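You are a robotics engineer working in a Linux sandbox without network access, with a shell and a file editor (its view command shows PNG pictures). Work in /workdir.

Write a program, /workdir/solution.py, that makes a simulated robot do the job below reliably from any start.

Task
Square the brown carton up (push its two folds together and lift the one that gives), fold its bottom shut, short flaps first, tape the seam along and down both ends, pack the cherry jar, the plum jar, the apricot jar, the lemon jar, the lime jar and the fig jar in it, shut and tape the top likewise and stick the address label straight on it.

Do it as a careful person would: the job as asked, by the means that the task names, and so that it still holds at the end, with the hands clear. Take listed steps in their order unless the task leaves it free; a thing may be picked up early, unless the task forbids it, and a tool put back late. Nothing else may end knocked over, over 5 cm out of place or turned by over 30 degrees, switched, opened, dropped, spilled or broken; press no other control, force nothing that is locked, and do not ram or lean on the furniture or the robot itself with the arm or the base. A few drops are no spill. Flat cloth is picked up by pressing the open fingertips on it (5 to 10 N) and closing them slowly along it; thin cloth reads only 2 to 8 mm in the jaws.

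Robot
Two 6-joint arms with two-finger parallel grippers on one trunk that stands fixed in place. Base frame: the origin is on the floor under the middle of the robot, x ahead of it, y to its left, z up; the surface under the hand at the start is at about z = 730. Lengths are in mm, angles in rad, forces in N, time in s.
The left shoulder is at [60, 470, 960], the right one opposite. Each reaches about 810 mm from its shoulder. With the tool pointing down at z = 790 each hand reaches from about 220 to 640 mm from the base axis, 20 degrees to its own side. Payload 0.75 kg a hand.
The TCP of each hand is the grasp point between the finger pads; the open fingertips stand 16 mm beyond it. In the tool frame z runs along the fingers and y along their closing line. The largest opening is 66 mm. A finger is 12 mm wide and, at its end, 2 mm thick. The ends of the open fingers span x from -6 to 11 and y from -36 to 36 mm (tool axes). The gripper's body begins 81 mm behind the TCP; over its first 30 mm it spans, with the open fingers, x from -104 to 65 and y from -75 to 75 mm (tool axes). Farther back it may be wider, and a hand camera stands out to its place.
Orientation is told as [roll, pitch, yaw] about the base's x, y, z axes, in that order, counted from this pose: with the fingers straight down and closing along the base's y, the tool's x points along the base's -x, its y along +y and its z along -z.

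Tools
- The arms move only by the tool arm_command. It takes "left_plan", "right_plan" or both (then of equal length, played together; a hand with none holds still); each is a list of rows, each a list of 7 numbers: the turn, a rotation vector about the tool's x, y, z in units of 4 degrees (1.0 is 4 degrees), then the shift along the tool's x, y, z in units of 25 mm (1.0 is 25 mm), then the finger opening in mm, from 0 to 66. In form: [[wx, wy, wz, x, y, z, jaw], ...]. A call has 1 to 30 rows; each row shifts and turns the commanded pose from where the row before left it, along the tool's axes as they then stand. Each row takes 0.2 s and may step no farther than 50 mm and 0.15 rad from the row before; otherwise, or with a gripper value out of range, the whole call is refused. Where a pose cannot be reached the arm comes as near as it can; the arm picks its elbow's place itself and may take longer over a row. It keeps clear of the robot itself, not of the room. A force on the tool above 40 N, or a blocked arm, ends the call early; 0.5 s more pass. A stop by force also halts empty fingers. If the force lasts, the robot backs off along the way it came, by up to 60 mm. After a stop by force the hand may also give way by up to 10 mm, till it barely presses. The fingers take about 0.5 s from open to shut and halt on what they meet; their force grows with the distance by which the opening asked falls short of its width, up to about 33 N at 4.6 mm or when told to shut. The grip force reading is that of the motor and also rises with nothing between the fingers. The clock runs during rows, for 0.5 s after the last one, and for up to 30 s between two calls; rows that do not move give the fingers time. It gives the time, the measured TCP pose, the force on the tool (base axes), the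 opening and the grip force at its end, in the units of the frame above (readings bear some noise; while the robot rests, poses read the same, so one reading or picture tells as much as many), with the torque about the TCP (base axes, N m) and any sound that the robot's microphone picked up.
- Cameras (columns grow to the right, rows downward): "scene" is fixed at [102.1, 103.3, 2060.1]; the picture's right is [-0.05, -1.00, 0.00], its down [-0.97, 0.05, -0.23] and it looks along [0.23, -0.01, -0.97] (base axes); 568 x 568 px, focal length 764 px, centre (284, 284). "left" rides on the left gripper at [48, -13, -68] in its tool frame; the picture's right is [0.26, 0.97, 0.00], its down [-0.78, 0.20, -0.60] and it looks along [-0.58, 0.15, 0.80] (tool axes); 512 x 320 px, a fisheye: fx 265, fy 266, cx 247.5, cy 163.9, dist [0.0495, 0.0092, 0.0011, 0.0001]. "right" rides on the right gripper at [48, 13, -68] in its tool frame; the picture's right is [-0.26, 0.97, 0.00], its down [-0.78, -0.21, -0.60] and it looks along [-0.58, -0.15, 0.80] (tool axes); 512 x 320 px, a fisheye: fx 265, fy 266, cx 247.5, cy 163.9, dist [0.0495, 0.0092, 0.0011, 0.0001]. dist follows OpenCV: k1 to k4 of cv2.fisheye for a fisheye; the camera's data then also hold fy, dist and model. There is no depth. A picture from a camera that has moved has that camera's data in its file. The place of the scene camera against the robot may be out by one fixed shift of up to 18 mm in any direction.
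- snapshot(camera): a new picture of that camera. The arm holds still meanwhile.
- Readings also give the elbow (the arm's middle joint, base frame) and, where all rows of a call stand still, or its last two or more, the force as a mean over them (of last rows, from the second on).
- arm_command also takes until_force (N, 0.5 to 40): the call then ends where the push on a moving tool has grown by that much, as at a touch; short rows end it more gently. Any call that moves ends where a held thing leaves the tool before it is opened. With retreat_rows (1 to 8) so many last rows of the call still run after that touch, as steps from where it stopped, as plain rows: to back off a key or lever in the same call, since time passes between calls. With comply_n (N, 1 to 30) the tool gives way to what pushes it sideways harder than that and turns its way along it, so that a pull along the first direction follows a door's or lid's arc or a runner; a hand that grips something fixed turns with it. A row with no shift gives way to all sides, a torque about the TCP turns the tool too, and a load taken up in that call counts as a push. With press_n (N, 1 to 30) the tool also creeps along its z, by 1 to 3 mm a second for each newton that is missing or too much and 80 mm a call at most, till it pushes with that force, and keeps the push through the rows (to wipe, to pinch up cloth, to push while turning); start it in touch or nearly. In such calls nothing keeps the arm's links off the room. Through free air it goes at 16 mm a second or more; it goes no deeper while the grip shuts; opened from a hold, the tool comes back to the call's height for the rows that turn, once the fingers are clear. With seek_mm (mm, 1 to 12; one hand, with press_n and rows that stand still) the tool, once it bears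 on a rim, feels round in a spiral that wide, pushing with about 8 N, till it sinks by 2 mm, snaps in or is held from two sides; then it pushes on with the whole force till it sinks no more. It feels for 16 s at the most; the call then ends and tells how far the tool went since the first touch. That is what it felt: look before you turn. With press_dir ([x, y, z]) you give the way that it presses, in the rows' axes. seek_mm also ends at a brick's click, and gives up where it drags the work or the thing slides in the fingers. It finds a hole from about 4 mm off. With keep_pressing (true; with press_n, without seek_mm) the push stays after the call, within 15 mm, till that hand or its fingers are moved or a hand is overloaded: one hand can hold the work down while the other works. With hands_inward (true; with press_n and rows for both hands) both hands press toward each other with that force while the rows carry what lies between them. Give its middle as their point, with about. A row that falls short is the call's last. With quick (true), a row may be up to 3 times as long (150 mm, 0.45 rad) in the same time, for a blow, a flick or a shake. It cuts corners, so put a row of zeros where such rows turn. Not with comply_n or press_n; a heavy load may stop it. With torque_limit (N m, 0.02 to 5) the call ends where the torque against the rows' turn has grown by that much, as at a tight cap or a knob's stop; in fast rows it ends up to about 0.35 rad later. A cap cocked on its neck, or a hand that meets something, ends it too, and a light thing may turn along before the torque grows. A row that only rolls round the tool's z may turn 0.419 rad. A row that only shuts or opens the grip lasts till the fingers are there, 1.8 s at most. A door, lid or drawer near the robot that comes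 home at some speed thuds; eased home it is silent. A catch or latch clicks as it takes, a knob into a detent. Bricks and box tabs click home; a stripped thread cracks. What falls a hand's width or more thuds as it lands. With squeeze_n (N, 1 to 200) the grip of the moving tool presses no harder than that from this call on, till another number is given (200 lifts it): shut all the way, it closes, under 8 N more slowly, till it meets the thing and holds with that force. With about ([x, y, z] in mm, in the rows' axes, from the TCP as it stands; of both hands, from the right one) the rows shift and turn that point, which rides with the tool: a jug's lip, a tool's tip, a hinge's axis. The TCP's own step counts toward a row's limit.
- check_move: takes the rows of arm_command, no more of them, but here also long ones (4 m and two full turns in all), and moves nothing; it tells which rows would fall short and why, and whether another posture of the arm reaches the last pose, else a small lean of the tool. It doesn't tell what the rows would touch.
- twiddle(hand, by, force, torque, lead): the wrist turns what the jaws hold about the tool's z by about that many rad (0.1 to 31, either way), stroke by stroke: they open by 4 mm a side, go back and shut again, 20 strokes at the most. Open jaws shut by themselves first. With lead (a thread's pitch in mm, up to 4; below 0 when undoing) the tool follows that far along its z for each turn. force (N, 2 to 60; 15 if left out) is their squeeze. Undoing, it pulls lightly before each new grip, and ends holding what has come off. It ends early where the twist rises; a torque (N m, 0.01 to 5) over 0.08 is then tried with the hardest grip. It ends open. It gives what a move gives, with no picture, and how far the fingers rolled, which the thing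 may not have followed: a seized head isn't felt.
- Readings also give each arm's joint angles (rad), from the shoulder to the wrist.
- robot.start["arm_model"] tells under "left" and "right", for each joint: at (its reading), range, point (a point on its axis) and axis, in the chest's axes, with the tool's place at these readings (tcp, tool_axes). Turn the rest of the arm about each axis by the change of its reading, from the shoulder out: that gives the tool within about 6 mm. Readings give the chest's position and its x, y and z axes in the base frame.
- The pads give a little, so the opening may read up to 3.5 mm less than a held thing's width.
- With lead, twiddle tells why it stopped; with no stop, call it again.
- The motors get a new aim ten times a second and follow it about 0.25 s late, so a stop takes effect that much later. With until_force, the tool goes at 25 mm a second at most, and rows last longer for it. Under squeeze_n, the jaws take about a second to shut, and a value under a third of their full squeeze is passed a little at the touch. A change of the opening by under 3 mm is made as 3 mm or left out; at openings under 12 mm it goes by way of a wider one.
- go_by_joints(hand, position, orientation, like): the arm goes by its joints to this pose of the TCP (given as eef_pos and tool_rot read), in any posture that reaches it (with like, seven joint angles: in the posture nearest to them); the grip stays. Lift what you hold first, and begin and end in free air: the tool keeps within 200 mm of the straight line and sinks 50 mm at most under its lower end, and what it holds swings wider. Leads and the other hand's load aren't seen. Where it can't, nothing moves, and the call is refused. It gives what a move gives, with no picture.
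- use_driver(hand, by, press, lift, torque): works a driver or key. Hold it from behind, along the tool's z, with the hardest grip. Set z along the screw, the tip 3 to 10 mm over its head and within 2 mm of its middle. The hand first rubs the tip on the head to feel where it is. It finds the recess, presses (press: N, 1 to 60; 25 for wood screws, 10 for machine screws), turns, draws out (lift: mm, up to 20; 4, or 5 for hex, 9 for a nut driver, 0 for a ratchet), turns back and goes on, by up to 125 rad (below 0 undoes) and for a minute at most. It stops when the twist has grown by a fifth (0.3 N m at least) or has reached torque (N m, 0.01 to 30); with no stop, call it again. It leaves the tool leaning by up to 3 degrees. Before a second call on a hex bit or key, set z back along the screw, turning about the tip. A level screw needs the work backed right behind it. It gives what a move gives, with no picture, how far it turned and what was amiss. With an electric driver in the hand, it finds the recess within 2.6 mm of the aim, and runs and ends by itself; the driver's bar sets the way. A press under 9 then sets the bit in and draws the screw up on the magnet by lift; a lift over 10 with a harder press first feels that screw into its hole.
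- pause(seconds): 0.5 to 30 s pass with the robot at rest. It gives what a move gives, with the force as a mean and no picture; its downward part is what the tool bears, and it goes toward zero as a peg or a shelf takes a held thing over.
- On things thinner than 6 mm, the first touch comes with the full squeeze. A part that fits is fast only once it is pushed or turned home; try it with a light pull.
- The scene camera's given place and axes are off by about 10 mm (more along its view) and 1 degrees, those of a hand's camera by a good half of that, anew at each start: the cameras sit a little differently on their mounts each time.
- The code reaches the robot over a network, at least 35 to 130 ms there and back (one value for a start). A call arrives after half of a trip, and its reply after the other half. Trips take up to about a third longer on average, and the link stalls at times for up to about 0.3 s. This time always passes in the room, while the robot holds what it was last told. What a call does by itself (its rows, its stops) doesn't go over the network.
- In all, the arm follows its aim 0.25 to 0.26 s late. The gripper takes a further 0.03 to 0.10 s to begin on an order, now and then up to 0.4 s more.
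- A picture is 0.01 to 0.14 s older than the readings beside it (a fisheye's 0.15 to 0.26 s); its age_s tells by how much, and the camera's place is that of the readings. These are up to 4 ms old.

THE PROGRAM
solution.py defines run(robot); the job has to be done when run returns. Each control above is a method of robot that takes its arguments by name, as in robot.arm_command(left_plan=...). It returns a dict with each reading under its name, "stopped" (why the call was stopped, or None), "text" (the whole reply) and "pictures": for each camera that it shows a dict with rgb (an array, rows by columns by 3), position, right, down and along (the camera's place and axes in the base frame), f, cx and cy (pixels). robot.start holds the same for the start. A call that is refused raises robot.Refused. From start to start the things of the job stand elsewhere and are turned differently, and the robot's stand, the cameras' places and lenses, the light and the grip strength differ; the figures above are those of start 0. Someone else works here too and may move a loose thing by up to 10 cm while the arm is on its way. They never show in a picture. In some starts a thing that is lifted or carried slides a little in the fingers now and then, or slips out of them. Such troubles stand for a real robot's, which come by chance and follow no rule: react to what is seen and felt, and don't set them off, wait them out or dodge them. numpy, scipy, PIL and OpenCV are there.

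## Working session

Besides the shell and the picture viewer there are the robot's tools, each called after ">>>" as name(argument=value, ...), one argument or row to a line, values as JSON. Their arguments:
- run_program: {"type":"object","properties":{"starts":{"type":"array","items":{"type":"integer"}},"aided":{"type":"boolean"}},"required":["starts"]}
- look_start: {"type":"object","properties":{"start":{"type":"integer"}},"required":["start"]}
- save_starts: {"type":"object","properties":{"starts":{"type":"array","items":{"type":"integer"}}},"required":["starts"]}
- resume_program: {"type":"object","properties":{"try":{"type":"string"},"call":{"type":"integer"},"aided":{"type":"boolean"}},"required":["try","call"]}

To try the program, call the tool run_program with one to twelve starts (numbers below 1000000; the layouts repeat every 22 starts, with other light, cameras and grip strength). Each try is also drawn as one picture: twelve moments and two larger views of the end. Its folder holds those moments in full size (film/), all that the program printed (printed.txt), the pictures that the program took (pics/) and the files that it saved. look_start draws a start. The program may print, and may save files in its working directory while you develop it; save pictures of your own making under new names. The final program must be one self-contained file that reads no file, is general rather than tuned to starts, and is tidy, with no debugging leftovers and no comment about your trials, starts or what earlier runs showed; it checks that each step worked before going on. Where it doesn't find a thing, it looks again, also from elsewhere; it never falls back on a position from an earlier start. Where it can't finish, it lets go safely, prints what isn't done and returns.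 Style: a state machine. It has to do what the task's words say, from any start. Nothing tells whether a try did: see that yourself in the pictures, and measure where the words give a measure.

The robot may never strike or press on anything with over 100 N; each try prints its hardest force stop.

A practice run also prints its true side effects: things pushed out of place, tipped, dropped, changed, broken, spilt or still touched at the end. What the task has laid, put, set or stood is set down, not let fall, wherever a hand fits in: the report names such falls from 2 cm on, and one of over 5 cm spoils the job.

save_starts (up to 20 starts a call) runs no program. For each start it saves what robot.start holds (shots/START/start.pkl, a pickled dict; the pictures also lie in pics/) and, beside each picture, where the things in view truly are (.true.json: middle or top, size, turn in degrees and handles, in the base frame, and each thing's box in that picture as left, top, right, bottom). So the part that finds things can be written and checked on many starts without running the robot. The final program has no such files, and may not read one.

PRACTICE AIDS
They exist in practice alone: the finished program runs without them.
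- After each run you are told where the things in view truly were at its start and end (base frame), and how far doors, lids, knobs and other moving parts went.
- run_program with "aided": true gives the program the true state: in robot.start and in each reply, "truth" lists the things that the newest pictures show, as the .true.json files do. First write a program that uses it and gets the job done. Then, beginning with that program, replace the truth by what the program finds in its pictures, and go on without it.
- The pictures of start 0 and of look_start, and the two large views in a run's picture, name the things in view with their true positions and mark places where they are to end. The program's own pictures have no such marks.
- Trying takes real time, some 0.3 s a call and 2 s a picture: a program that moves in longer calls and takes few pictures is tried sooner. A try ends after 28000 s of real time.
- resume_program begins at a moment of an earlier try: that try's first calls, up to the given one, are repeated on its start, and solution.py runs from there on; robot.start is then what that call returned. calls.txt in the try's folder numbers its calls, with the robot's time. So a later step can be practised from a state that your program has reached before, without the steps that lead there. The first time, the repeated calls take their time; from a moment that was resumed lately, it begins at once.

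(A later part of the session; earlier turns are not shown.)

```bash
cd /workdir; sed -n 570,835p src/f_job.py
```

```text
    def flap_paths(self, i, place, angles):
        carton = self.carton
        flaps = [carton.flap(i), *[(carton if carton.upright else place).flap(i, a) for a in (carton.flaps[i], *angles)], place.flap(i)]
        path = [flap @ pose(60 * Z, DOWN) for flap in flaps]
        return either_roll([backed(path[0], 55), *path, backed(path[-1], 55)])

    def bend_flap(self, i, place, angles=(), side='left'):
        """Take a flap by its edge, and bend it through the angles while the carton goes to its place."""
        rig = self.rig
        path, = rig.begin(40, **{side: self.flap_paths(i, place, angles)})
        rig.move(**{side: path[1]}, mm=20, hold=1)
        self.pinch(side)
        rig.move(**{side: path[2:-1]}, mm=12, deg=4, hold=1)
        rig.grip(side, 40, hold=1)
        rig.move(**{side: path[-1]}, mm=25)
        self.look(place, 4 + i)
        return self.next_state()

    def crease(self):
        """Bend a short flap in between the long ones, where it keeps the carton square."""
        carton = self.carton
        i = next(i for i in SHORT_FLAPS if carton.flaps[i] < 11)
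        return self.bend_flap(i, Standing(*FOLD_PLACE, carton.skew / 2, *carton.flaps, rim=BOTTOM_UP).folded({i: 21}), (16, 32, 48, 35))

    def fingertip(self, i, angle, lean, along=0.0, out=47.0):
        """The pose in which shut fingers bear on the outside of a flap that is at this angle, so far along and out from its hinge."""
        inward = -self.carton.flap(i, 0)[:3, 1]
        return tip(apply(self.carton.flap(i, angle), [along, 0, out]), aim(leaning(inward, lean), cross(Z, inward)))

    def push_paths(self, side, i, start, last, rest, leans, along=0.0):
        """A fingertip's ways as it comes down outside a flap, pushes it in, lets it come back gently and leaves it."""
        first = max(start - 25, np.interp(start, (-68, -44), (-75, -35)))
        angles, paths = (*np.linspace(first, last, 10), *np.linspace(last, rest - 22, 5)), []
        hinge = self.carton.flap(i, 0)
        sideways = math.copysign(1, cross(hinge[:3, 1], Z) @ (shoulder(side) - hinge[:3, 3]))
        for steeper, swing in ((0, 0), (10, 0), (20, 0), (10, 15), (20, 15), (20, 28), (30, 28)):
            path = [self.fingertip(i, a, np.interp(last - a, (10, 45), leans[::-1]) - steeper, along) for a in angles]
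            path = [about(apply(T, 16 * Z), hinge[:3, 1], sideways * swing) @ T for T in path]
            outside = shifted(path[0], max(FLAP * sin(-start) - 10, 0) * hinge[:3, 1])
            paths.append([shifted(outside, 50 * Z), outside, *path, shifted(path[-1], 80 * Z)])
        return self.rig.prefer(side, paths)

    def push_pair(self, flaps, last, rest, leans):
        """Push two opposite flaps in at once, so that the carton stays put."""
        rig = self.rig
        left, right = rig.begin(0, **{side: self.push_paths(side, i, self.carton.flaps[i], last, rest, leans) for side, i in zip(SIDE, flaps)})
        for part, mm, rows in ((slice(1, 2), 20, 0), (slice(2, 12), 10, 15), (slice(12, 17), 7, 0), (slice(17, 18), 25, 0)):
            rig.move(left=left[part], right=right[part], mm=mm, hold=rows)
            self.note('pair')
        self.look(self.carton.folded(dict.fromkeys(flaps, rest)), *[4 + i for i in flaps])
        return self.next_state()

    def fold_short(self):
        """Bend the short flaps as far as they go, so that they stay nearly level."""
        return self.push_pair(SHORT_FLAPS, *((136, 78) if self.carton.upright else (150, 82)), (52, 30))

    def raise_long(self):
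        return self.bend_flap(1, self.carton.moved(SHUT_PLACE).folded({1: -2}), (-25, -8, 12, 12, -2))

    def fold_over(self):
        """Fold the top's first long flap over the short ones, which the jars keep from being bent far enough to stay level.

        The right hand takes it loosely and so deep that its inner fingertip holds the near short flap down.
        """
        rig, carton = self.rig, self.carton
        stages = [*((a, 0, 5) for a in np.linspace(carton.flaps[1] / 2, 48, 6)), (44, 4, 5), (44, 3, 16), (44, 7, 28)]
        roll = [carton.flap(1, a) @ tip([-46, out, up], aim(leaning(X, 53), Y)) for a, out, up in stages]
        hold = [self.fingertip(0, a, 25, 10, 33) for a in (45, 110)]
        above = shifted(hold[1], 115 * Z - 10 * carton.u)
        roll, = rig.begin(40, right=either_roll([shifted(backed(roll[0], 70), 12 * Z), shifted(roll[0], 20 * Z), *roll, backed(roll[-1], 85)]))
        rig.move(right=roll[1:3], mm=12, hold=1)
        rig.grip('right', 10, hold=1)
        self.note('caged')
        rig.begin(0, left=[[above, *hold]])
        rig.move(left=hold, mm=15, hold=1)
        self.note('held')
        rig.move(right=roll[3:-4], mm=8, deg=3.5)
        self.note('48')
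        rig.move(left=above, mm=20)
        push, = rig.begin(left=self.push_paths('left', 1, 38, 94, 51, (45, 45), 20))
        rig.move(left=push[1:6], mm=15)
        self.note('taken')
        rig.move(right=roll[-4:-2], jaw=18, mm=4, hold=1)
        self.note('loose')
        rig.move(right=roll[-2], jaw=40, mm=8, hold=1)
        self.note('wide')
        rig.move(right=roll[-1], mm=15)
        self.note('out')
        rig.move(left=push[6:12], mm=8, hold=10)
        self.note('down')
        rig.move(left=push[12:17], mm=7)
        rig.move(left=push[17], mm=25)
        self.look(carton.folded({0: 87, 1: 50, 2: 87}), 5)
        return self.next_state()

    def roll_flap(self, i, angle):
        """The right hand's pose as it holds a long flap by its near end."""
        end = 1 if i == 1 else -1
        return self.carton.flap(i, angle) @ pose([-88 * end, 0, 56], aim(leaning(end * X, 65), -end * Y))

    def fold_long(self):
        """Roll the first long flap in while the other hand keeps the far short flap out of its way."""
        rig, carton = self.rig, self.carton
        roll = [self.roll_flap(3, a) for a in np.linspace(carton.flaps[3], 55, 5)] + [self.roll_flap(3, 72)]
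        hold = [self.fingertip(0, a, lean, -10, 53) for a, lean in ((60, 40), (100, 35))]
        rig.begin(40, right=[[backed(roll[0], 60), *roll]])
        rig.move(right=roll[0], mm=15, hold=1)
        self.pinch('right')
        rig.begin(0, left=[[shifted(hold[0], 70 * Z), *hold]])
        rig.move(left=hold, mm=15, hold=1)
        self.note('held')
        rig.move(right=roll[1:-1], mm=8, deg=3.5)
        self.note('55')
        rig.move(left=[shifted(hold[1], 25 * carton.u + 30 * Z), shifted(hold[1], 30 * carton.u + 30 * carton.v + 120 * Z)], mm=20)
        rig.park('left')
        rig.move(right=[roll[-1], self.roll_flap(3, 50)], mm=8, deg=4)
        self.expect(Standing(*np.add(TAPE_PLACE, DRAG), carton.skew, 85, carton.flaps[1], 85, 31, rim=carton.rim))
        rig.move(right=[self.roll_flap(3, 50), self.roll_flap(3, 43)], mm=12, deg=3, hold=1)
        rig.grip('right', 25, hold=1)
        rig.move(right=backed(rig['right'].aimed, 60), mm=20)
        self.look(self.carton, 7)
        return self.next_state()

    def fold_last(self):
        rig, carton = self.rig, self.carton
        roll = [self.roll_flap(1, a) for a in (*np.linspace(carton.flaps[1], 72, 6), 38)]
        roll, = rig.begin(40, right=either_roll([backed(roll[0], 60), *roll, backed(roll[-1], 60)]))
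        rig.move(right=roll[1], mm=15, hold=1)
        self.pinch('right')
        rig.move(right=roll[2:-1], mm=8, deg=4)
        rig.grip('right', 25, hold=1)
        rig.move(right=roll[-1], mm=20)
        self.look(carton.folded({1: 31}), 5)
        return self.next_state()

    def press_long(self):
        return self.push_pair(LONG_FLAPS, 98, 51, (45, 50))

    # ------------------------------------------------------------ taping

    def gun_path(self, gun):
        """From a view of the roll down to the handle; tilting so that the wrist stays bent, and askew where the forearm would be at its end."""
        for least, askew in product((0.15, 0.07), (0, 3, -3, 6, -6, 9, -9)):
            grasp = gun @ about(GUN_GRASP[:3, 3], Z, askew) @ GUN_GRASP
            path = [shifted(grasp @ pose(0 * Z, turn(Y, tilt)), height * Z - back * gun[:3, 0])
                    for back, height, tilt in ((25, 155, 22), (18, 90, 14), (16, 40, 7), (0, 0, 0))]
            if self.rig.can('left', [path], least):
                return path
        raise Trouble('the tape gun is out of reach')

    def fetch_gun(self):
        rig = self.rig
        gun = self.search(spot_gun, 'tape gun', [None, *SWEEP[::-1]])
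        for _ in range(3):
            rig.begin(56, left=[self.gun_path(gun)])
            rough, gun = gun, spot_gun(rig.picture('left'))
            self.note('gun', gun)
            if gun is None:
                raise Trouble('the tape gun does not show under the hand')
            if apart(gun, rough)[0] < 30:
                break
        path, = rig.begin(left=[self.gun_path(gun)])
        if self.gun_home is None or not self.gun_dropped and apart(self.gun_home[1][-1], path[-1])[0] > 35:
            self.gun_home = rig['left'].goal, path
        rig.move(left=path[1:-1], mm=16)
        rig.settle('left')
        rig.move(left=path[-1], mm=10, hold=1)
        self.note('at handle')
        if apart(rig['left'].at, path[-1])[0] > 14:
            raise Trouble('the hand does not get down to the handle')
        self.pinch('left', 15)
        self.gun_grip = gun_grip(42)
        rig.loads['left'] = gun_load(self.gun_grip)
        rig.move(left=path[-2::-1], mm=15, hold=3)
        self.feel_gun()
        return 'return_gun' if self.sealed else 'aim_gun'

    def feel_gun(self):
        """See how the gun hangs in the hand; False if the picture does not tell."""
        rig = self.rig
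        grip = held_gun(rig.picture('left'), forward('left', rig['left'].q), self.gun_grip)
        self.note('grip', grip)
        if rig['left'].gap < 15:
            raise Trouble('the tape gun has slipped out of the hand')
        if grip is not None:
            self.gun_grip, rig.loads['left'] = grip, gun_load(grip)
        return grip is not None

    def bar(self, u, v, height):
        """The pose in which the right fingers lie across the top of the carton; more askew where the arm would be short of reach."""
        for askew in (15, 19, 23):
            R = turn(Z, -askew) @ aim(leaning(Y, 62), X)
            if self.rig.can('right', [[self.carton.T @ tip(far, R) for far in ([60, 38, 93], [60, 24, 8], [60, -50, 26])]], 0.08):
                break
        return self.carton.T @ tip([u + 10, v, 8 + height], R)

    def roller(self, stage):
        """The left hand's pose and its push at a stage of the roller's way; the gun yields a little in the grip."""
        u, height, slant, along, up = stage
        force, back = vec(along, 0, up), -vec(cos(slant), 0, sin(slant))
        gun = pose([u, -SIDE_YIELD, height + LOW_SAG * (self.carton.upright and max(u, height) < 0)], aim(Y, cross(Y, back)))
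        hand = gun @ inv(self.gun_grip)
        torque = cross(gun[:3, 3] - hand[:3, 3], force)[1] / 1000
        return self.carton.T @ about(hand[:3, 3], Y, -GRIP_YIELD * torque) @ hand, -self.carton.T[:3, :3] @ force

    def aim_gun(self):
        self.rig.begin(left=[[self.roller(stage)[0] for part in ROLLER_WAY.values() for stage in part]])
        if not self.feel_gun() and not self.feel_gun():
            raise Trouble('the tape gun does not show in the hand')
        self.note('aimed')
        return 'hold_shut'

    def hold_shut(self):
        rig = self.rig
        path = [self.bar(50, 38, 85), self.bar(50, 38, 55), self.bar(50, 24, 0)]
        rig.begin(30, right=[path])
        rig.move(right=path[1], mm=20)
        rig.move(right=path[2], mm=8, push=-10 * Z)
        rig.move(right=[path[2]] * 3, push=-22 * Z, hold=1)
        self.note('held')
        shut, agreement = fit_carton([rig.picture('scene')], self.carton.folded({1: 90, 3: 90}), (), [lid + JAR_SHAPE for lid in self.jars.values()])
        self.note(f'refit {agreement:.2f} {np.round(shut.values[:4] - self.carton.values[:4], 1)}')
        if agreement < 0.62:
            raise Trouble('the flaps do not lie shut')
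        self.expect(shut.folded(dict(enumerate(self.carton.flaps))))
        return 'tape'

    def roll(self, stages, mm=7, hold=0):
        """Take the roller through the stages. Gives how often the tape was heard to rip off the roll, and to snap."""
        rig = self.rig
        rig.heard.clear()
        for stage in stages:
            hand, push = self.roller(stage)
            rig.move(left=between(rig['left'].aimed, hand, 4), push=push, mm=mm, deg=4, hold=hold)
            self.note(f'{stage[:2]} f{stage[3]:.0f} {dict(rig.heard)}')
        return rig.heard.copy()

    def poise(self, stages):
        """Bring the roller through free air to where it is to land."""
        self.roll(stages, 16)
        self.feel_gun()
        self.roll(stages[-1:], 16)
        self.rig.settle('left')

    def press_roller(self, stage, forces, sound):
        """At a stage on an end wall, press ever harder till the sound is heard. Gives the force at which it came, or None."""
        for force in forces:
            heard = self.roll([(*stage[:3], math.copysign(force, stage[3]), 0)], hold=2)
            if apart(self.rig['left'].at, self.rig['left'].aimed)[0] > 19:
                raise Trouble('the roller has come off the end wall')
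            if heard[sound]:
                return force
        return None

    def tape_wall(self, stages):
        """Roll along an end wall, where the gun yields in the grip by an unknown measure. Gives at how many stages the tape took, and the force."""
        found = [self.press_roller(stages[0], (6, 9, 12, 15), 'rip')]
        force = (found[0] or 12) + 3
        for stage in stages[1:]:
            found.append(self.press_roller(stage, range(force, min(force + (4 if all(found[:2]) and len(found) > 1 else 7), 22), 3), 'rip'))
            force = found[-1] or force
        return sum(map(bool, found)), force

    def tape(self):
        """Roll the tape up the near end, along the seam and down the far end, and cut it there."""
```

```bash
cd /workdir; cat src/c_travel.py src/d_fallen.py src/d_carton.py
```

```text
# ---------------------------------------------------------------- travel through free air

PARK = vec(0.55, -0.35, 1.93, 0, 1.56, 0)
# Balls that cover a hand: x, y, z in tool axes, and the radius.
HAND_BALLS = np.array([[2, -34, 8, 9], [2, 34, 8, 9], [-6, -42, -35, 20], [-6, 42, -35, 20], [-8, -58, -92, 22], [-8, 58, -92, 22],
                       [-8, 0, -105, 36], [47, 0, -84, 22], [-80, 0, -100, 30], [0, 0, -155, 45], [0, 0, -205, 45]], float)


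class Block:
    """A box-shaped obstacle: its pose and its half sizes, and a radius by which it is larger all round."""

    def __init__(self, T, half, radius=0.0):
        self.into, self.half, self.radius = inv(T), np.asarray(half, float), radius

    def distance(self, points):
        out = np.abs(apply(self.into, points)) - self.half
        return np.linalg.norm(np.maximum(out, 0), axis=-1) + np.minimum(out.max(-1), 0) - self.radius


def is_clear(path, blocks, balls=HAND_BALLS):
    """Whether the hand keeps off the blocks in all of these poses."""
    points = np.array([apply(T, balls[:, :3]) for T in path])
    return all(np.min(block.distance(points) - balls[:, 3]) > 4 for block in blocks)


TABLE_TOP = Block(pose([500, 0, 640]), [900, 900, 140])  # with the low things on it
STAND = Block(pose([0, 0, 740]), [182, 900, 98])
LEAFLET = Block(pose([790, 350, 800], turn(Y, 35)), [70, 330, 250])
WALL = Block(pose([500, 705, 1000]), [900, 100, 900])


def arm_balls(side, q, load=()):
    T, joints, _ = chain(side, q)
    balls = np.vstack([HAND_BALLS, *load])
    forearm = np.linspace(joints[2], joints[3], 4, endpoint=False)
    return np.vstack([apply(T, balls[:, :3]), forearm]), np.append(balls[:, 3], [42] * 4)


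def other(side):
    return 'right' if side == 'left' else 'left'


class Traveller(Rig):
    """A rig that finds its own way between the places where it works."""

    def __init__(self, robot):
        super().__init__(robot)
        self.blocks, self.loads = {}, {side: () for side in SIDE}

    def clearance(self, side, q, beside=None):
        points, radii = arm_balls(side, q, self.loads[side])
        room = min(np.min(block.distance(points) - radii) for block in [TABLE_TOP, STAND, LEAFLET, WALL, *self.blocks.values()])
        theirs, sizes = arm_balls(other(side), self[other(side)].goal if beside is None else beside, self.loads[other(side)])
        return min(room, np.min(np.linalg.norm(points[:, None] - theirs, axis=-1) - radii[:, None] - sizes))

    def ease(self, side, q, path):
        """The least margin from the joints' ends, a straight wrist and the furniture on the way from posture q through the poses."""
        worst = 0.35
        for A, B in zip(path[:1] + path, path):
            for T in between(A, B, steps(A, B, 40, 8)):
                last, q = q, nearest_posture(side, T, q)
                if q is None:
                    return -1.0
                points, radii = arm_balls(side, q - self[side].offset)
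                room = min(np.min(block.distance(points) - radii) for block in (STAND, LEAFLET))
                worst = min(worst, margin(side, q - self[side].offset), 2 * wrist_bend(last, q)[0] - 0.1, 0.1 + room / 100)
        return worst

    def best(self, side, path):
        return max((self.ease(side, q, path) for q in postures(side, path[0])), default=-1)

    def can(self, side, paths, least=0.25):
        return any(self.ease(side, q, path) > least for path in paths for q in postures(side, path[0])[:1])

    def prefer(self, side, paths, least=0.16):
        """The first of the paths that the arm follows with ease; all of them if there is no such one."""
        return next(([path] for path in paths if self.can(side, [path], least)), paths)

    def entry(self, side, paths):
        """Of equally good paths, the one that the arm follows best, and the posture in which to begin it."""
        options = []
        for path in paths:
            for q in postures(side, path[0]):
                room = self.ease(side, q, path)
                if room > 0.04:
                    flipped = q[4] < 0.15
                    options.append((room * 8 - np.abs(q - PARK)[3:].sum() / 3 - 2 * flipped, q, path))
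        if not options:
            raise OutOfReach(f'the {side} hand has no way to work at {np.round(paths[0][0][:3, 3])}')
        return max(options, key=lambda option: option[0])[1:]

    def vias(self, side, q):
        """Postures by which to leave posture q or to come to it: with the tool higher up, the shoulder lifted or the waist turned in."""
        T, vias = forward(side, q), [q - (0, 0.15, 0, 0, 0, 0), q - (0, 0.35, 0, 0, 0, 0), q - (min(q[0] - 0.7, 0), 0.35, 0, 0, 0, 0)]
        for height in (940, 1020, 1120):
            options = [nearest_posture(side, shifted(T, max(height - T[2, 3], 30) * Z + toward), q)
                       for toward in (0 * Z, 70 * unit((shoulder(side) - T[:3, 3]) * (1, 1, 0)))]
            vias += [option for option in options if margin(side, option) > 0.08 and option[4] * q[4] > 0][:1]
        return vias

    def route(self, side, q):
        """The stops on the shortest way to a posture, where coming near to things counts as a long detour."""
        stops = np.array([self[side].goal, q, PARK, *self.vias(side, self[side].goal), *self.vias(side, q)])
        costs, checked = np.max(np.abs(stops[:, None] - stops) * (2, 2, 2, 1, 1, 1), axis=-1) + 0.1, set()
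        while True:
            onward, way = dijkstra(costs, indices=1, return_predecessors=True)[1], [0]
            while way[-1] != 1:
                way.append(onward[way[-1]])
            fresh = {(min(leg), max(leg)) for leg in zip(way, way[1:])} - checked
            if not fresh:
                return list(stops[way[1:]])
            for a, b in fresh:
                postures_on_leg = np.linspace(stops[a], stops[b], int(5 * costs[a, b]) + 5)
                costs[[a, b], [b, a]] *= 1 + np.mean([max(20 - self.clearance(side, p), 0) ** 2 for p in postures_on_leg]) / 10
            checked |= fresh

    def track(self, side, stops):
        """The postures, row by row, on the way through the stops."""
        track, pace = [self[side].goal], 0.65 if len(self.loads[side]) else 1.0
        for q in stops:
            n = max(steps(forward(side, track[-1]), forward(side, q), 42 * pace, 7.5 * pace), math.ceil(np.abs(q - track[-1]).max() / 0.2))
            track += list(np.linspace(track[-1], q, n + 1)[1:])
        return track[1:]

    def follow(self, side, stops, jaw):
        """Go through the stops. Rows cannot take the wrist through straight, so there it goes by its joints."""
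        start, ahead = self[side].goal, []
        for stop in stops:
            if start[4] * stop[4] < 0:
                straight, bend = start + (stop - start) * start[4] / (start[4] - stop[4]), np.eye(6)[4] * np.sign(stop[4])
                self.play({side: self.track(side, ahead + [straight - 0.3 * bend])}, jaw, NO_PUSH)
                self.go_by_joints(side, straight + 0.3 * bend)
                ahead = []
            start, ahead = stop, ahead + [stop]
        self.play({side: self.track(side, ahead)}, jaw, NO_PUSH)

    def travel(self, jaw=None, **goals):
        """Bring one hand or both to postures, keeping clear of the room and of each other."""
        if len(goals) == 2 and all(q[4] * self[side].goal[4] > 0 for side, q in goals.items()):
            tracks = {side: self.track(side, self.route(side, q)) for side, q in goals.items()}
            n = max(map(len, tracks.values()))
            tracks = {side: track + track[-1:] * (n - len(track)) for side, track in tracks.items()}
            apiece = min(self.clearance(side, q, PARK) for side in tracks for q in tracks[side])
            if min(self.clearance('left', a, b) for a, b in zip(tracks['left'], tracks['right'])) > min(15, apiece - 1):
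                return self.play(tracks, jaw, NO_PUSH)
        for side in sorted(goals, key=lambda side: -self.clearance(side, goals[side])):
            self.follow(side, self.route(side, goals[side]), jaw)

    def begin(self, jaw=None, **choices):
        """Travel to the first pose of the best of each hand's paths. Gives the paths that were chosen."""
        chosen = {side: self.entry(side, paths) for side, paths in choices.items()}
        self.travel(jaw, **{side: q for side, (q, _) in chosen.items()})
        self.settle(*chosen)
        return [path for _, path in chosen.values()]

    def park(self, *sides):
        goals = {side: PARK for side in sides or SIDE if np.abs(self[side].goal - PARK).max() > 0.05}
        if goals:
            self.travel(**goals)
        for side in sorted(self.unsure.intersection(goals)):
            self.go_by_joints(side, PARK)

    def peek(self, target, distance=360, tilts=(32, 44, 20, 56, 8, 68, -5)):
        """Pictures of a place from those of the empty hands that can have it in view above their open fingers."""
        goals = dict.fromkeys(SIDE, PARK)
        for side in SIDE:
            toward = unit((target - shoulder(side)) * (1, 1, 0))
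            views = [pose(target - far * leaning(toward, tilt), aim(leaning(toward, tilt - 21), cross(Z, toward)))
                     for far in (distance, 0.8 * distance) for tilt in tilts]
            goals[side] = next((q for T in views for q in postures(side, T)[:1]
                                if self.ease(side, q, [T]) > 0.15 and self.clearance(side, q, goals[other(side)]) > 25), PARK)
        self.travel(66, **goals)
        return [self.picture(side) for side in SIDE if goals[side] is not PARK]

    def back_off(self, side, away):
        """Draw a hand away from whatever it touches, and then up, as far as it goes with ease."""
        arm = self[side]
        home = unit((shoulder(side) - arm.aimed[:3, 3]) * (1, 1, 0))
        firsts = [shifted(arm.aimed, share * away + inward * home) for share, inward in ((1, 0), (0.6, 0), (0.6, 15), (0.3, 25))]
        paths = [[first, shifted(first, rise * Z + inward * home)] for first in firsts for rise in (100, 50, 10) for inward in (0, 35)]
        with suppress(OutOfReach, Stopped):
            self.move(**{side: max(paths, key=lambda path: min(self.ease(side, arm.goal, path), 0.06))}, mm=15)


def either_roll(path):
    """A path, and the same with the fingers changing places."""
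    return [list(path), [T @ pose(0 * Z, turn(Z, 180)) for T in path]]


# ---------------------------------------------------------------- a jar that has slipped, and may lie on its side

JAR_ENDS = [(JAR_RADIUS - 1) * CIRCLE - depth * Z for depth in (0, JAR_HEIGHT)]


class Clutter:
    """The low things on the table that are no part of the job, as one obstacle: all that a picture shows beside the known blocks."""

    def __init__(self, picture, known):
        _, pale, points = table_view(picture, (120, -520), (860, 560))
        strange = ~pale & np.all([block.distance(points + 8 * Z) > 30 for block in known], axis=0)
        self.tree = KDTree(points[cv2.morphologyEx(strange.astype(np.uint8), cv2.MORPH_OPEN, np.ones((3, 3))) > 0][:, :2])

    def distance(self, points):
        return np.hypot(self.tree.query(points[..., :2])[0], np.maximum(points[..., 2] - TABLE - 48, 0)) - 4


def standing_pose(x, y, yaw):
    return pose(vec(x, y, LID_LEVEL), turn(Z, yaw))


def fallen_pose(x, y, yaw):
    """The pose of a jar that lies there with its lid toward a heading: in the middle of the lid, x down and z out of it."""
    return pose(vec(x, y, TABLE + JAR_RADIUS) + JAR_HEIGHT / 2 * level(yaw), turn(Z, yaw) @ turn(Y, 90))


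def is_tinted(colours, name):
    """From 0 to 1, how surely each pixel has a jar's colour."""
    tint, wanted = [(c - c.mean(-1, keepdims=True)) / (c.mean(-1, keepdims=True) + 0.05) for c in (colours, np.array(LID_COLOURS[name]))]
    along = tint @ unit(wanted)
    across = np.linalg.norm(tint - along[..., None] * unit(wanted), axis=2)
    return np.float32(np.clip((along - 1.5 * across - 0.5 * np.linalg.norm(wanted) + 0.19) / 0.12, 0, 1))


def lid_signs(view, jar):
    """How much a view speaks for the lid being where this pose has it: a dark groove runs below it, and no paper label."""
    eye = unit(apply(inv(jar), view.origin))
    rim = (JAR_RADIUS - 1) * CIRCLE[(CIRCLE @ unit(eye * (1, 1, 0)) > 0.4) & (CIRCLE[:, 0] < 0.1)]
    colours = sample(view.colours, np.array([view.project(apply(jar, rim - depth * Z)) for depth in range(3, 20)]))
    strength = np.log(np.ptp(colours, axis=2) + 0.05)
    groove = np.minimum(strength[:-6], strength[6:]) - strength[3:-3]
    paper = (colours[8:15].min(2) > 0.4) & (np.ptp(colours[8:15], axis=2) < 0.2)
    return (np.clip(np.median(groove, axis=1)[1:7].max(), -0.03, 0.1) - 0.2 * np.median(paper.mean(0))) * max(1 - 2 * abs(eye[2]), 0.1)


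def spot_loose(pictures, name, places, hiding):
    """The pose of a jar that stands or lies at one of the places, or None. What the hiding solids cover tells nothing."""
    def views_of(centre, reach, scale):
        views = [View(picture, centre, reach, scale) for picture in pictures]
        return [(view, (is_tinted(view.colours, name) - np.float32(0.25)) * (view.shown & (view.draw(hiding) == 0))) for view in views]

    def score(jar):
        total, ends = 0, [apply(jar, end) for end in JAR_ENDS]
        for view, tinted in views:
            image = view.draw([np.vstack(ends), ends[int(apply(inv(jar), view.origin)[2] < -JAR_HEIGHT / 2)]])
            total += view.area_support(image > 0, tinted) + 3 * view.edge_support(image)
        return total

    def fit(model, yaw):
        return model(*climb(lambda values: score(model(*values)), vec(*middle[:2], yaw), np.diag([3.0, 3, 6]), (1, 0.5, 0.2)))

    centre = places.mean(0)
    tints = [(view, np.maximum(tinted, 0)) for view, tinted in views_of(centre, np.abs(places - centre).max() + 90, 2)]
    blobs = [(view, cv2.blur(tinted, (22, 22)) - 1.5 * cv2.blur(tinted, (60, 60))) for view, tinted in tints]
    cover = sum(sample(blob, view.project(places)[None], cv2.BORDER_CONSTANT)[0] for view, blob in blobs)
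    if cover.max() < 0.12:
        return None
    middle = places[np.argmax(cover)]
    views = views_of(middle, 55, 0.7)
    jar = max([fit(standing_pose, 0), *[fit(fallen_pose, yaw) for yaw in range(0, 180, 30)]], key=score)
    turned = about(apply(jar, -JAR_HEIGHT / 2 * Z), Z, 180) @ jar
    return jar if jar[2, 2] > 0.5 else max((jar, turned), key=lambda jar: sum(lid_signs(view, jar) for view, _ in views))


# ---------------------------------------------------------------- the carton

LONG, SHORT, DEEP, FLAP, CARD = 210.0, 150.0, 112.0, 75.0, 3.0
SHORT_FLAPS, LONG_FLAPS = (0, 2), (1, 3)
BOTTOM_UP, UPRIGHT = TABLE + FLAP + DEEP, TABLE + CARD + DEEP  # the height of the upper rim


class Lying:
    """The carton flat or on its side. Its frame is on the table under the lower long wall, x toward its top end."""

    parts, strides, hinges = (), np.diag([4.0, 4, 1.5, 3]), [3]

    def __init__(self, x, y, yaw, opening):
        self.values, self.opening = vec(x, y, yaw, opening), opening
        self.T = pose([x, y, TABLE], turn(Z, yaw))
        self.slope = vec(0, -cos(opening), sin(opening)) * SHORT
        self.middle = self.T @ pose(self.slope / 2)

    def changed(self, values):
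        return Lying(*values)

    def bent(self, hinge):
        """The values with other openings and the same middle."""
        return [vec(*apply(self.middle, cos(a) * SHORT / 2 * Y)[:2], self.values[2], a) for a in (2, *range(10, 111, 8))]

    def plates(self, eye):
        """The corners of each wall with its two flaps, in the order in which they cover each other."""
        along, slant = vec(DEEP / 2 + FLAP, 0, 0), turn(X, -self.opening)
        lower, upper = (CORNERS * (along + (0, 105, 1.6)) + lift for lift in (1.6 * Z, self.slope + 3.6 * Z + 1.6 * unit(self.slope)))
        ends = [(CORNERS * (along + (-4, 75, 1.6))) @ slant.T + self.slope / 2 + 3 * Z + side * (105 + 1.6 * sin(self.opening)) * Y
                for side in (-1, 1)]
        ends = ends if apply(inv(self.middle), eye) @ slant[:, 2] > 0 else ends[::-1]
        return [apply(self.T, plate) for plate in (lower, *ends, upper)]

    def block(self):
        return Block(self.middle, [DEEP / 2 + FLAP, (LONG + abs(self.slope[1])) / 2, self.slope[2] / 2 + 8])


class Standing:
    """The carton on one end. Its frame is in the middle of the upper rim, x along the long walls.

    The upper flaps are numbered from +x round to the left; their angles count inward from upright.
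    """

    strides, hinges = np.vstack([np.diag([4.0, 4, 2, 2, 5, 5, 5, 5]), [0, 0, 2, -2, 0, 0, 0, 0]]), [5, 7, 4, 6]

    def __init__(self, x, y, yaw, skew, *flaps, rim, slack=0.0):
        self.values, self.yaw, self.skew, self.flaps, self.rim = vec(x, y, yaw, skew, *flaps), yaw, skew, vec(*flaps), rim
        self.T, self.slack = pose([x, y, rim], turn(Z, yaw)), slack
        self.u, self.v, self.upright = self.T[:3, 0], self.T[:3, 1], rim == UPRIGHT

    def flap(self, i, angle=None):
        """A flap's frame: in the middle of its hinge, y out of its outer face and z toward its edge."""
        sign = 1 if i < 2 else -1
        if i in SHORT_FLAPS:
            place, outward = vec(sign * 106, 0, -4), sign * level(self.skew)
        else:
            place, outward = sign * 76 * level(90 + self.skew), sign * Y
        return self.T @ pose(place, aim(Z, outward) @ turn(X, self.flaps[i] if angle is None else angle))

    def changed(self, values):
        return Standing(*values, rim=self.rim)

    def bent(self, hinge):
        """The values with one flap at other angles."""
        return [np.where(np.arange(8) == hinge, a, self.values) for a in range(-66, 91, 6)]

    def plates(self, eye):
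        """The corners of the floor, if there is one yet, of each wall and of each upper flap, in the order in which they cover each other."""
        height, shear = (self.rim - TABLE) / 2, np.array([X, level(90 + self.skew), Z])
        floor = [CORNERS * (105, 75, 1) - (2 * height - 5) * Z] * self.upright
        walls = [CORNERS * half + middle for sign in (1, -1) for half, middle in
                 (((1.6, 76, height - 2), (106.5 * sign, 0, -height - 2)), ((106, 1.6, height), (0, 76.5 * sign, -height)))]
        walls.sort(key=lambda wall: (apply(inv(self.T), eye) - wall.mean(0))[:2] @ unit(wall.mean(0)[:2]))
        frames = [self.flap(i) for i in range(4)]
        order = sorted(range(4), key=lambda i: (apply(inv(frames[i]), eye)[1] > 0, i % 2, -np.linalg.norm(frames[i][:3, 3] - eye)))
        flaps = [apply(frames[i], CORNERS * ((71, 102)[i % 2], 1.6, FLAP / 2) + FLAP / 2 * Z) for i in order]
        return [apply(self.T, plate @ shear) for plate in floor + walls] + flaps

    def folded(self, angles):
        return Standing(*self.values[:4], *[angles.get(i, a) for i, a in enumerate(self.flaps)], rim=self.rim)

    def moved(self, place, slack=0.0):
        return Standing(*place, 0, *self.flaps, rim=self.rim, slack=slack)

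    def stands_at(self, place, mm, deg):
        return np.linalg.norm(self.values[:2] - place[:2]) < mm and abs(self.yaw - place[2]) < deg

    def block(self):
        out = FLAP * np.sin(np.radians(np.clip(-self.flaps, 0, 90)))
        top = self.rim + FLAP * max(map(cos, self.flaps))
        return Block(shifted(self.T, ((top + TABLE) / 2 - self.rim) * Z),
                     [108 + out[::2].max(), 78 + out[1::2].max(), (top - TABLE) / 2])

    @cached_property
    def parts(self):
        """Blocks that cover the walls and the upper flaps, with so many mm of slack."""
        body = Block(shifted(self.T, (TABLE - self.rim) / 2 * Z), [108, 78, (self.rim - TABLE) / 2], self.slack)
        return [body] + [Block(self.flap(i) @ pose(FLAP / 2 * Z), [(SHORT, LONG)[i % 2] / 2, 2, FLAP / 2], self.slack) for i in range(4)]


def middle_of(carton):
    return np.vstack(carton.plates(Z)).mean(0)


class CartonFit:
    """How well cartons near a guess fit the brown shape and its edges in some pictures, at so many mm to a pixel.

    What the clutter covers, a list of convex solids, tells nothing.
    """

    def __init__(self, pictures, guess, scale, clutter):
        reach = np.linalg.norm(np.vstack(guess.plates(Z)) - middle_of(guess), axis=1).max() + 20 * scale - 10
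        self.guess, self.views = guess, [View(picture, middle_of(guess), reach, scale) for picture in pictures]
        self.browns = [is_brown(view.colours) * (view.shown & (view.draw(clutter) == 0)) for view in self.views]

    def drawings(self, values):
        carton = self.guess.changed(values)
        return [view.draw(carton.plates(view.origin)) for view in self.views]

    def score(self, values):
        doubt = np.abs(values - self.guess.values) / np.abs(self.guess.strides).max(0)
        return sum(view.area_support(image > 0, brown) + 4 * view.edge_support(image)
                   for view, brown, image in zip(self.views, self.browns, self.drawings(values))) - 60 * np.sqrt(doubt).sum() * len(self.views)

    def agreement(self, values):
        """The share of the brown shape that agrees with the carton's outline."""
        wrong = right = 0
        for brown, image in zip(self.browns, self.drawings(values)):
            rim = (cv2.dilate(image, np.ones((21, 21))) > 0) & (image == 0)
            wrong += np.sum((image > 0) & (brown < -0.5)) + np.sum(rim & (brown > 0.5))
            right += np.sum((image > 0) & (brown > 0))
        return (right - wrong) / max(right, 1)

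    def climb(self, values, hinges, sizes):
        """Better values near these; of the hinges only those listed may bend."""
        fixed = [hinge for hinge in self.guess.hinges if hinge not in hinges]
        return climb(self.score, values, [stride for stride in self.guess.strides if not stride[fixed].any()], sizes)


def fit_carton(pictures, guess, hinges, clutter=()):
    """The carton near a guess that best fits the pictures, with some hinges free to be at any angle; and how well it agrees."""
    values = CartonFit(pictures, guess, 4.0, clutter).climb(guess.values, (), (4, 2, 1, 0.5))
    fit = CartonFit(pictures, guess.changed(values), 1.6, clutter)
    values = fit.climb(values, (), (0.5, 0.25))
    for hinge in hinges:
        values = max([values, *guess.changed(values).bent(hinge)], key=fit.score)
    values = fit.climb(values, guess.hinges if hinges else (), (0.5, 0.25, 0.25, 0.12))
    return guess.changed(values), fit.agreement(values)


def spot_carton(pictures, guess):
    """The guess, moved to the largest patch that the pictures agree to be brown, and turned to fit it."""
    views = [plan_view(picture, (100, -400), (800, 700), middle_of(guess)[2], 8.0) for picture in pictures]
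    brown = sum(shown * (is_brown(colours) > 0) for colours, shown, _ in views) / (sum(shown for _, shown, _ in views) + 0.5)
    brown = cv2.GaussianBlur(np.float32(brown), (0, 0), 10, borderType=cv2.BORDER_CONSTANT)
    place, values = views[0][2][np.unravel_index(brown.argmax(), brown.shape)], guess.values.copy()
    values[:2] += (place - middle_of(guess))[:2]
    pictures = sorted(pictures, key=lambda picture: -picture.shows(picture.project(place + 150 * CIRCLE)).sum())[:3]
    fit = CartonFit(pictures, guess.changed(values), 6.0, ())
    turned = [fit.climb(values + a * np.eye(len(values))[2], (), (4, 2, 1)) for a in range(-45, 46, 15)]
    return guess.changed(max(turned, key=fit.score))
```

```bash
cd /workdir; grep -h "refit" runs/10[0-5]_start*/log.txt | sed 's/^ *//' | cut -c1-110 | awk '{for(i=1;i<=NF;i++) if($i=="refit"){s=""; for(j=i;j<=NF&&j<i+8;j++) s=s" "$j; print s}}' | cut -d']' -f1 | sort -k2 | head -120; cat dev/env.py; cat /tmp/ed1.py
```

```text
 refit 0.68 [0. 2. 1. 5.
 refit 0.69 [-1. 4. 0. 0.
 refit 0.75 [-10. 12. -8. 8.
 refit 0.77 [-6. 5.5 -8. 8. 
 refit 0.78 [-6. 7. -6.7 6. 
 refit 0.79 [-6. 8.5 -6. 5.2
 refit 0.83 [0.5 2. 0. 2. 
 refit 0.90 [ 0. 2.5 1. -1.5
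 refit 0.91 [0. 0. 0. 0.
 refit 0.91 [2. 0. 0.5 1.3
 refit 0.92 [ 2. -4. -0.3 0.5
 refit 0.92 [ 2. -4. -0.5 1.7
 refit 0.93 [ 1.5 -2.5 0. 1.5
 refit 0.93 [-1. 0. 0. 1.
 refit 0.93 [-8. -6. 2. 0.
 refit 0.94 [ 2. -1.5 0.5 0. 
 refit 0.94 [-2. -4. 0. 1.
 refit 0.95 [ 0. -0.5 -0.2 1. 
 refit 0.95 [ 0. -0.5 0.2 -0.2
 refit 0.95 [ 0. 0. -0.8 0.8
 refit 0.95 [ 0. 1. -1. 0.5
 refit 0.95 [ 1.5 -2. -0.2 0. 
 refit 0.95 [ 1.5 -2.5 0. 0. 
 refit 0.95 [ 3. -0.5 -0.2 0. 
 refit 0.95 [-1. -1. 0. -0.5
 refit 0.95 [-1. 0. 3.5 -3.5
 refit 0.95 [-1. 0.5 0. -1. 
 refit 0.95 [-1.5 2. 1. -1. 
 refit 0.95 [-2. 2. 0.5 -0.3
 refit 0.95 [-2. 2. 0.5 0.3
 refit 0.95 [0. 0. 0.5 1. 
 refit 0.95 [0. 0.5 0. 0. 
 refit 0.95 [6. 6. 0.5 7.5
 refit 0.96 [ 0. 2.5 0.7 -0.3
 refit 0.96 [ 0. 3. 0. -1.
 refit 0.96 [ 1. -1. 0.2 -1.7
 refit 0.96 [-0.5 -1. 0. 0. 
 refit 0.96 [-1. 0. -0.5 3.7
 refit 0.96 [-1. 1.5 1. -0.8
 refit 0.96 [-1. 2. 0. 0.
 refit 0.96 [-1. 2. 0. 0.
 refit 0.96 [-1. 2. 0. 0.3
 refit 0.96 [-1. 2. 0.2 -0.5
 refit 0.96 [-3. 2.5 -0.2 -1. 
 refit 0.96 [0. 1. 1. 0.
 refit 0.97 [ 0. -1. -0.5 0. 
 refit 0.97 [ 0. -2. 3. -2.5
 refit 0.97 [ 0. 0. -0.2 0.2
 refit 0.97 [ 0. 0. -0.5 0.5
 refit 0.97 [ 0. 0. 0. -0.
 refit 0.97 [ 0.5 2. 0.5 -0.5
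 refit 0.97 [ 1.5 -3. 0. 0. 
 refit 0.97 [ 1.5 -3. 0. 0. 
 refit 0.97 [ 2. -1.5 -0.2 0. 
 refit 0.97 [ 2. -2. -0.2 0.7
 refit 0.97 [ 2. -2. -0.5 0. 
 refit 0.97 [ 2. -2. 0. 0.
 refit 0.97 [ 2. -3. 0.3 0.7
 refit 0.97 [ 2. 9. 0. -1.
 refit 0.97 [ 2.5 -2. 0. 0.5
 refit 0.97 [ 3.5 3. 1.8 -2.3
 refit 0.97 [-0.5 1.5 -0.5 0. 
 refit 0.97 [-1. 1.5 0. 1.5
 refit 0.97 [-1. 1.5 0.5 0. 
 refit 0.97 [-1. 2. 1.5 -1.2
 refit 0.97 [-1.5 0. 0. 0. 
 refit 0.97 [-2. -1.5 -0.5 0.2
 refit 0.97 [0. 0. 0. 0.
 refit 0.97 [0. 0. 0. 0.5
 refit 0.97 [0. 0.5 0.2 0. 
 refit 0.97 [0. 1.5 0. 1.5
 refit 0.97 [0. 3. 0. 0.
 refit 0.98 [ 0. -1. 0.3 -0.8
 refit 0.98 [ 0.5 0. -0.5 0. 
 refit 0.98 [-0.5 -2. 0. 0. 
 refit 0.98 [-0.5 0. 0. 0. 
 refit 0.98 [-0.5 0. 0. 0. 
 refit 0.98 [-0.5 1. 0. -0.8
 refit 0.98 [-0.5 1. 0. 0. 
 refit 0.98 [-1. 1. 0.5 -0.3
 refit 0.98 [-1.5 0. -0.5 0.5
 refit 0.98 [-2. 0. 0. 0.5
 refit 0.98 [-2. 2. 0. 0.5
 refit 0.99 [-1. 1. 0. 0.
 refit 0.99 [-1. 2. 1. 0.
import sys, glob, pickle
exec(''.join(open(f).read() for f in sorted(glob.glob('/workdir/src/[a-y]_*.py'))))
np.set_printoptions(precision=2, suppress=True, linewidth=170)
class _R: start = pickle.load(open('/workdir/shots/0/start.pkl', 'rb'))
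job = Job(_R); rig = job.rig
def best(side, paths):
    return max([rig.ease(side, q, p) for p in paths for q in postures(side, p[0])] + [-1])
def limits(side, path):
    q = postures(side, path[0]); 
    if not q: return 'far'
    q = q[0]; out = [q]
    for T in path[1:]:
        q = nearest_posture(side, T, q)
        if q is None: return 'far'
        out.append(q)
    return np.min(out, 0), np.max(out, 0)
import types
M = types.ModuleType('sol'); sys.modules['sol'] = M; M.__dict__.update(globals())
def ck(run, state, k=0):
    global job, rig
    job, _ = pickle.load(open(sorted(glob.glob(f'/workdir/runs/{run}*/ck_*_{state}.pkl'))[k], 'rb')); rig = job.rig
    for a in rig.arms.values(): a.__dict__.setdefault('bearing', np.zeros(3))
def pic(f):
    d = pickle.load(open(f, 'rb')); p = Picture.__new__(Picture); p.__dict__.update(d['pic']); return p, d

def _ints(v): return np.round(v).astype(int).tolist()
import re
def sub(f, a, b):
    s = open(f).read(); assert s.count(a) == 1, (f, a, s.count(a)); open(f, 'w').write(s.replace(a, b))
def cut(f, start, end, new):
    s = open(f).read(); i = s.index(start); j = s.index(end, i); open(f, 'w').write(s[:i] + new + s[j:])
```

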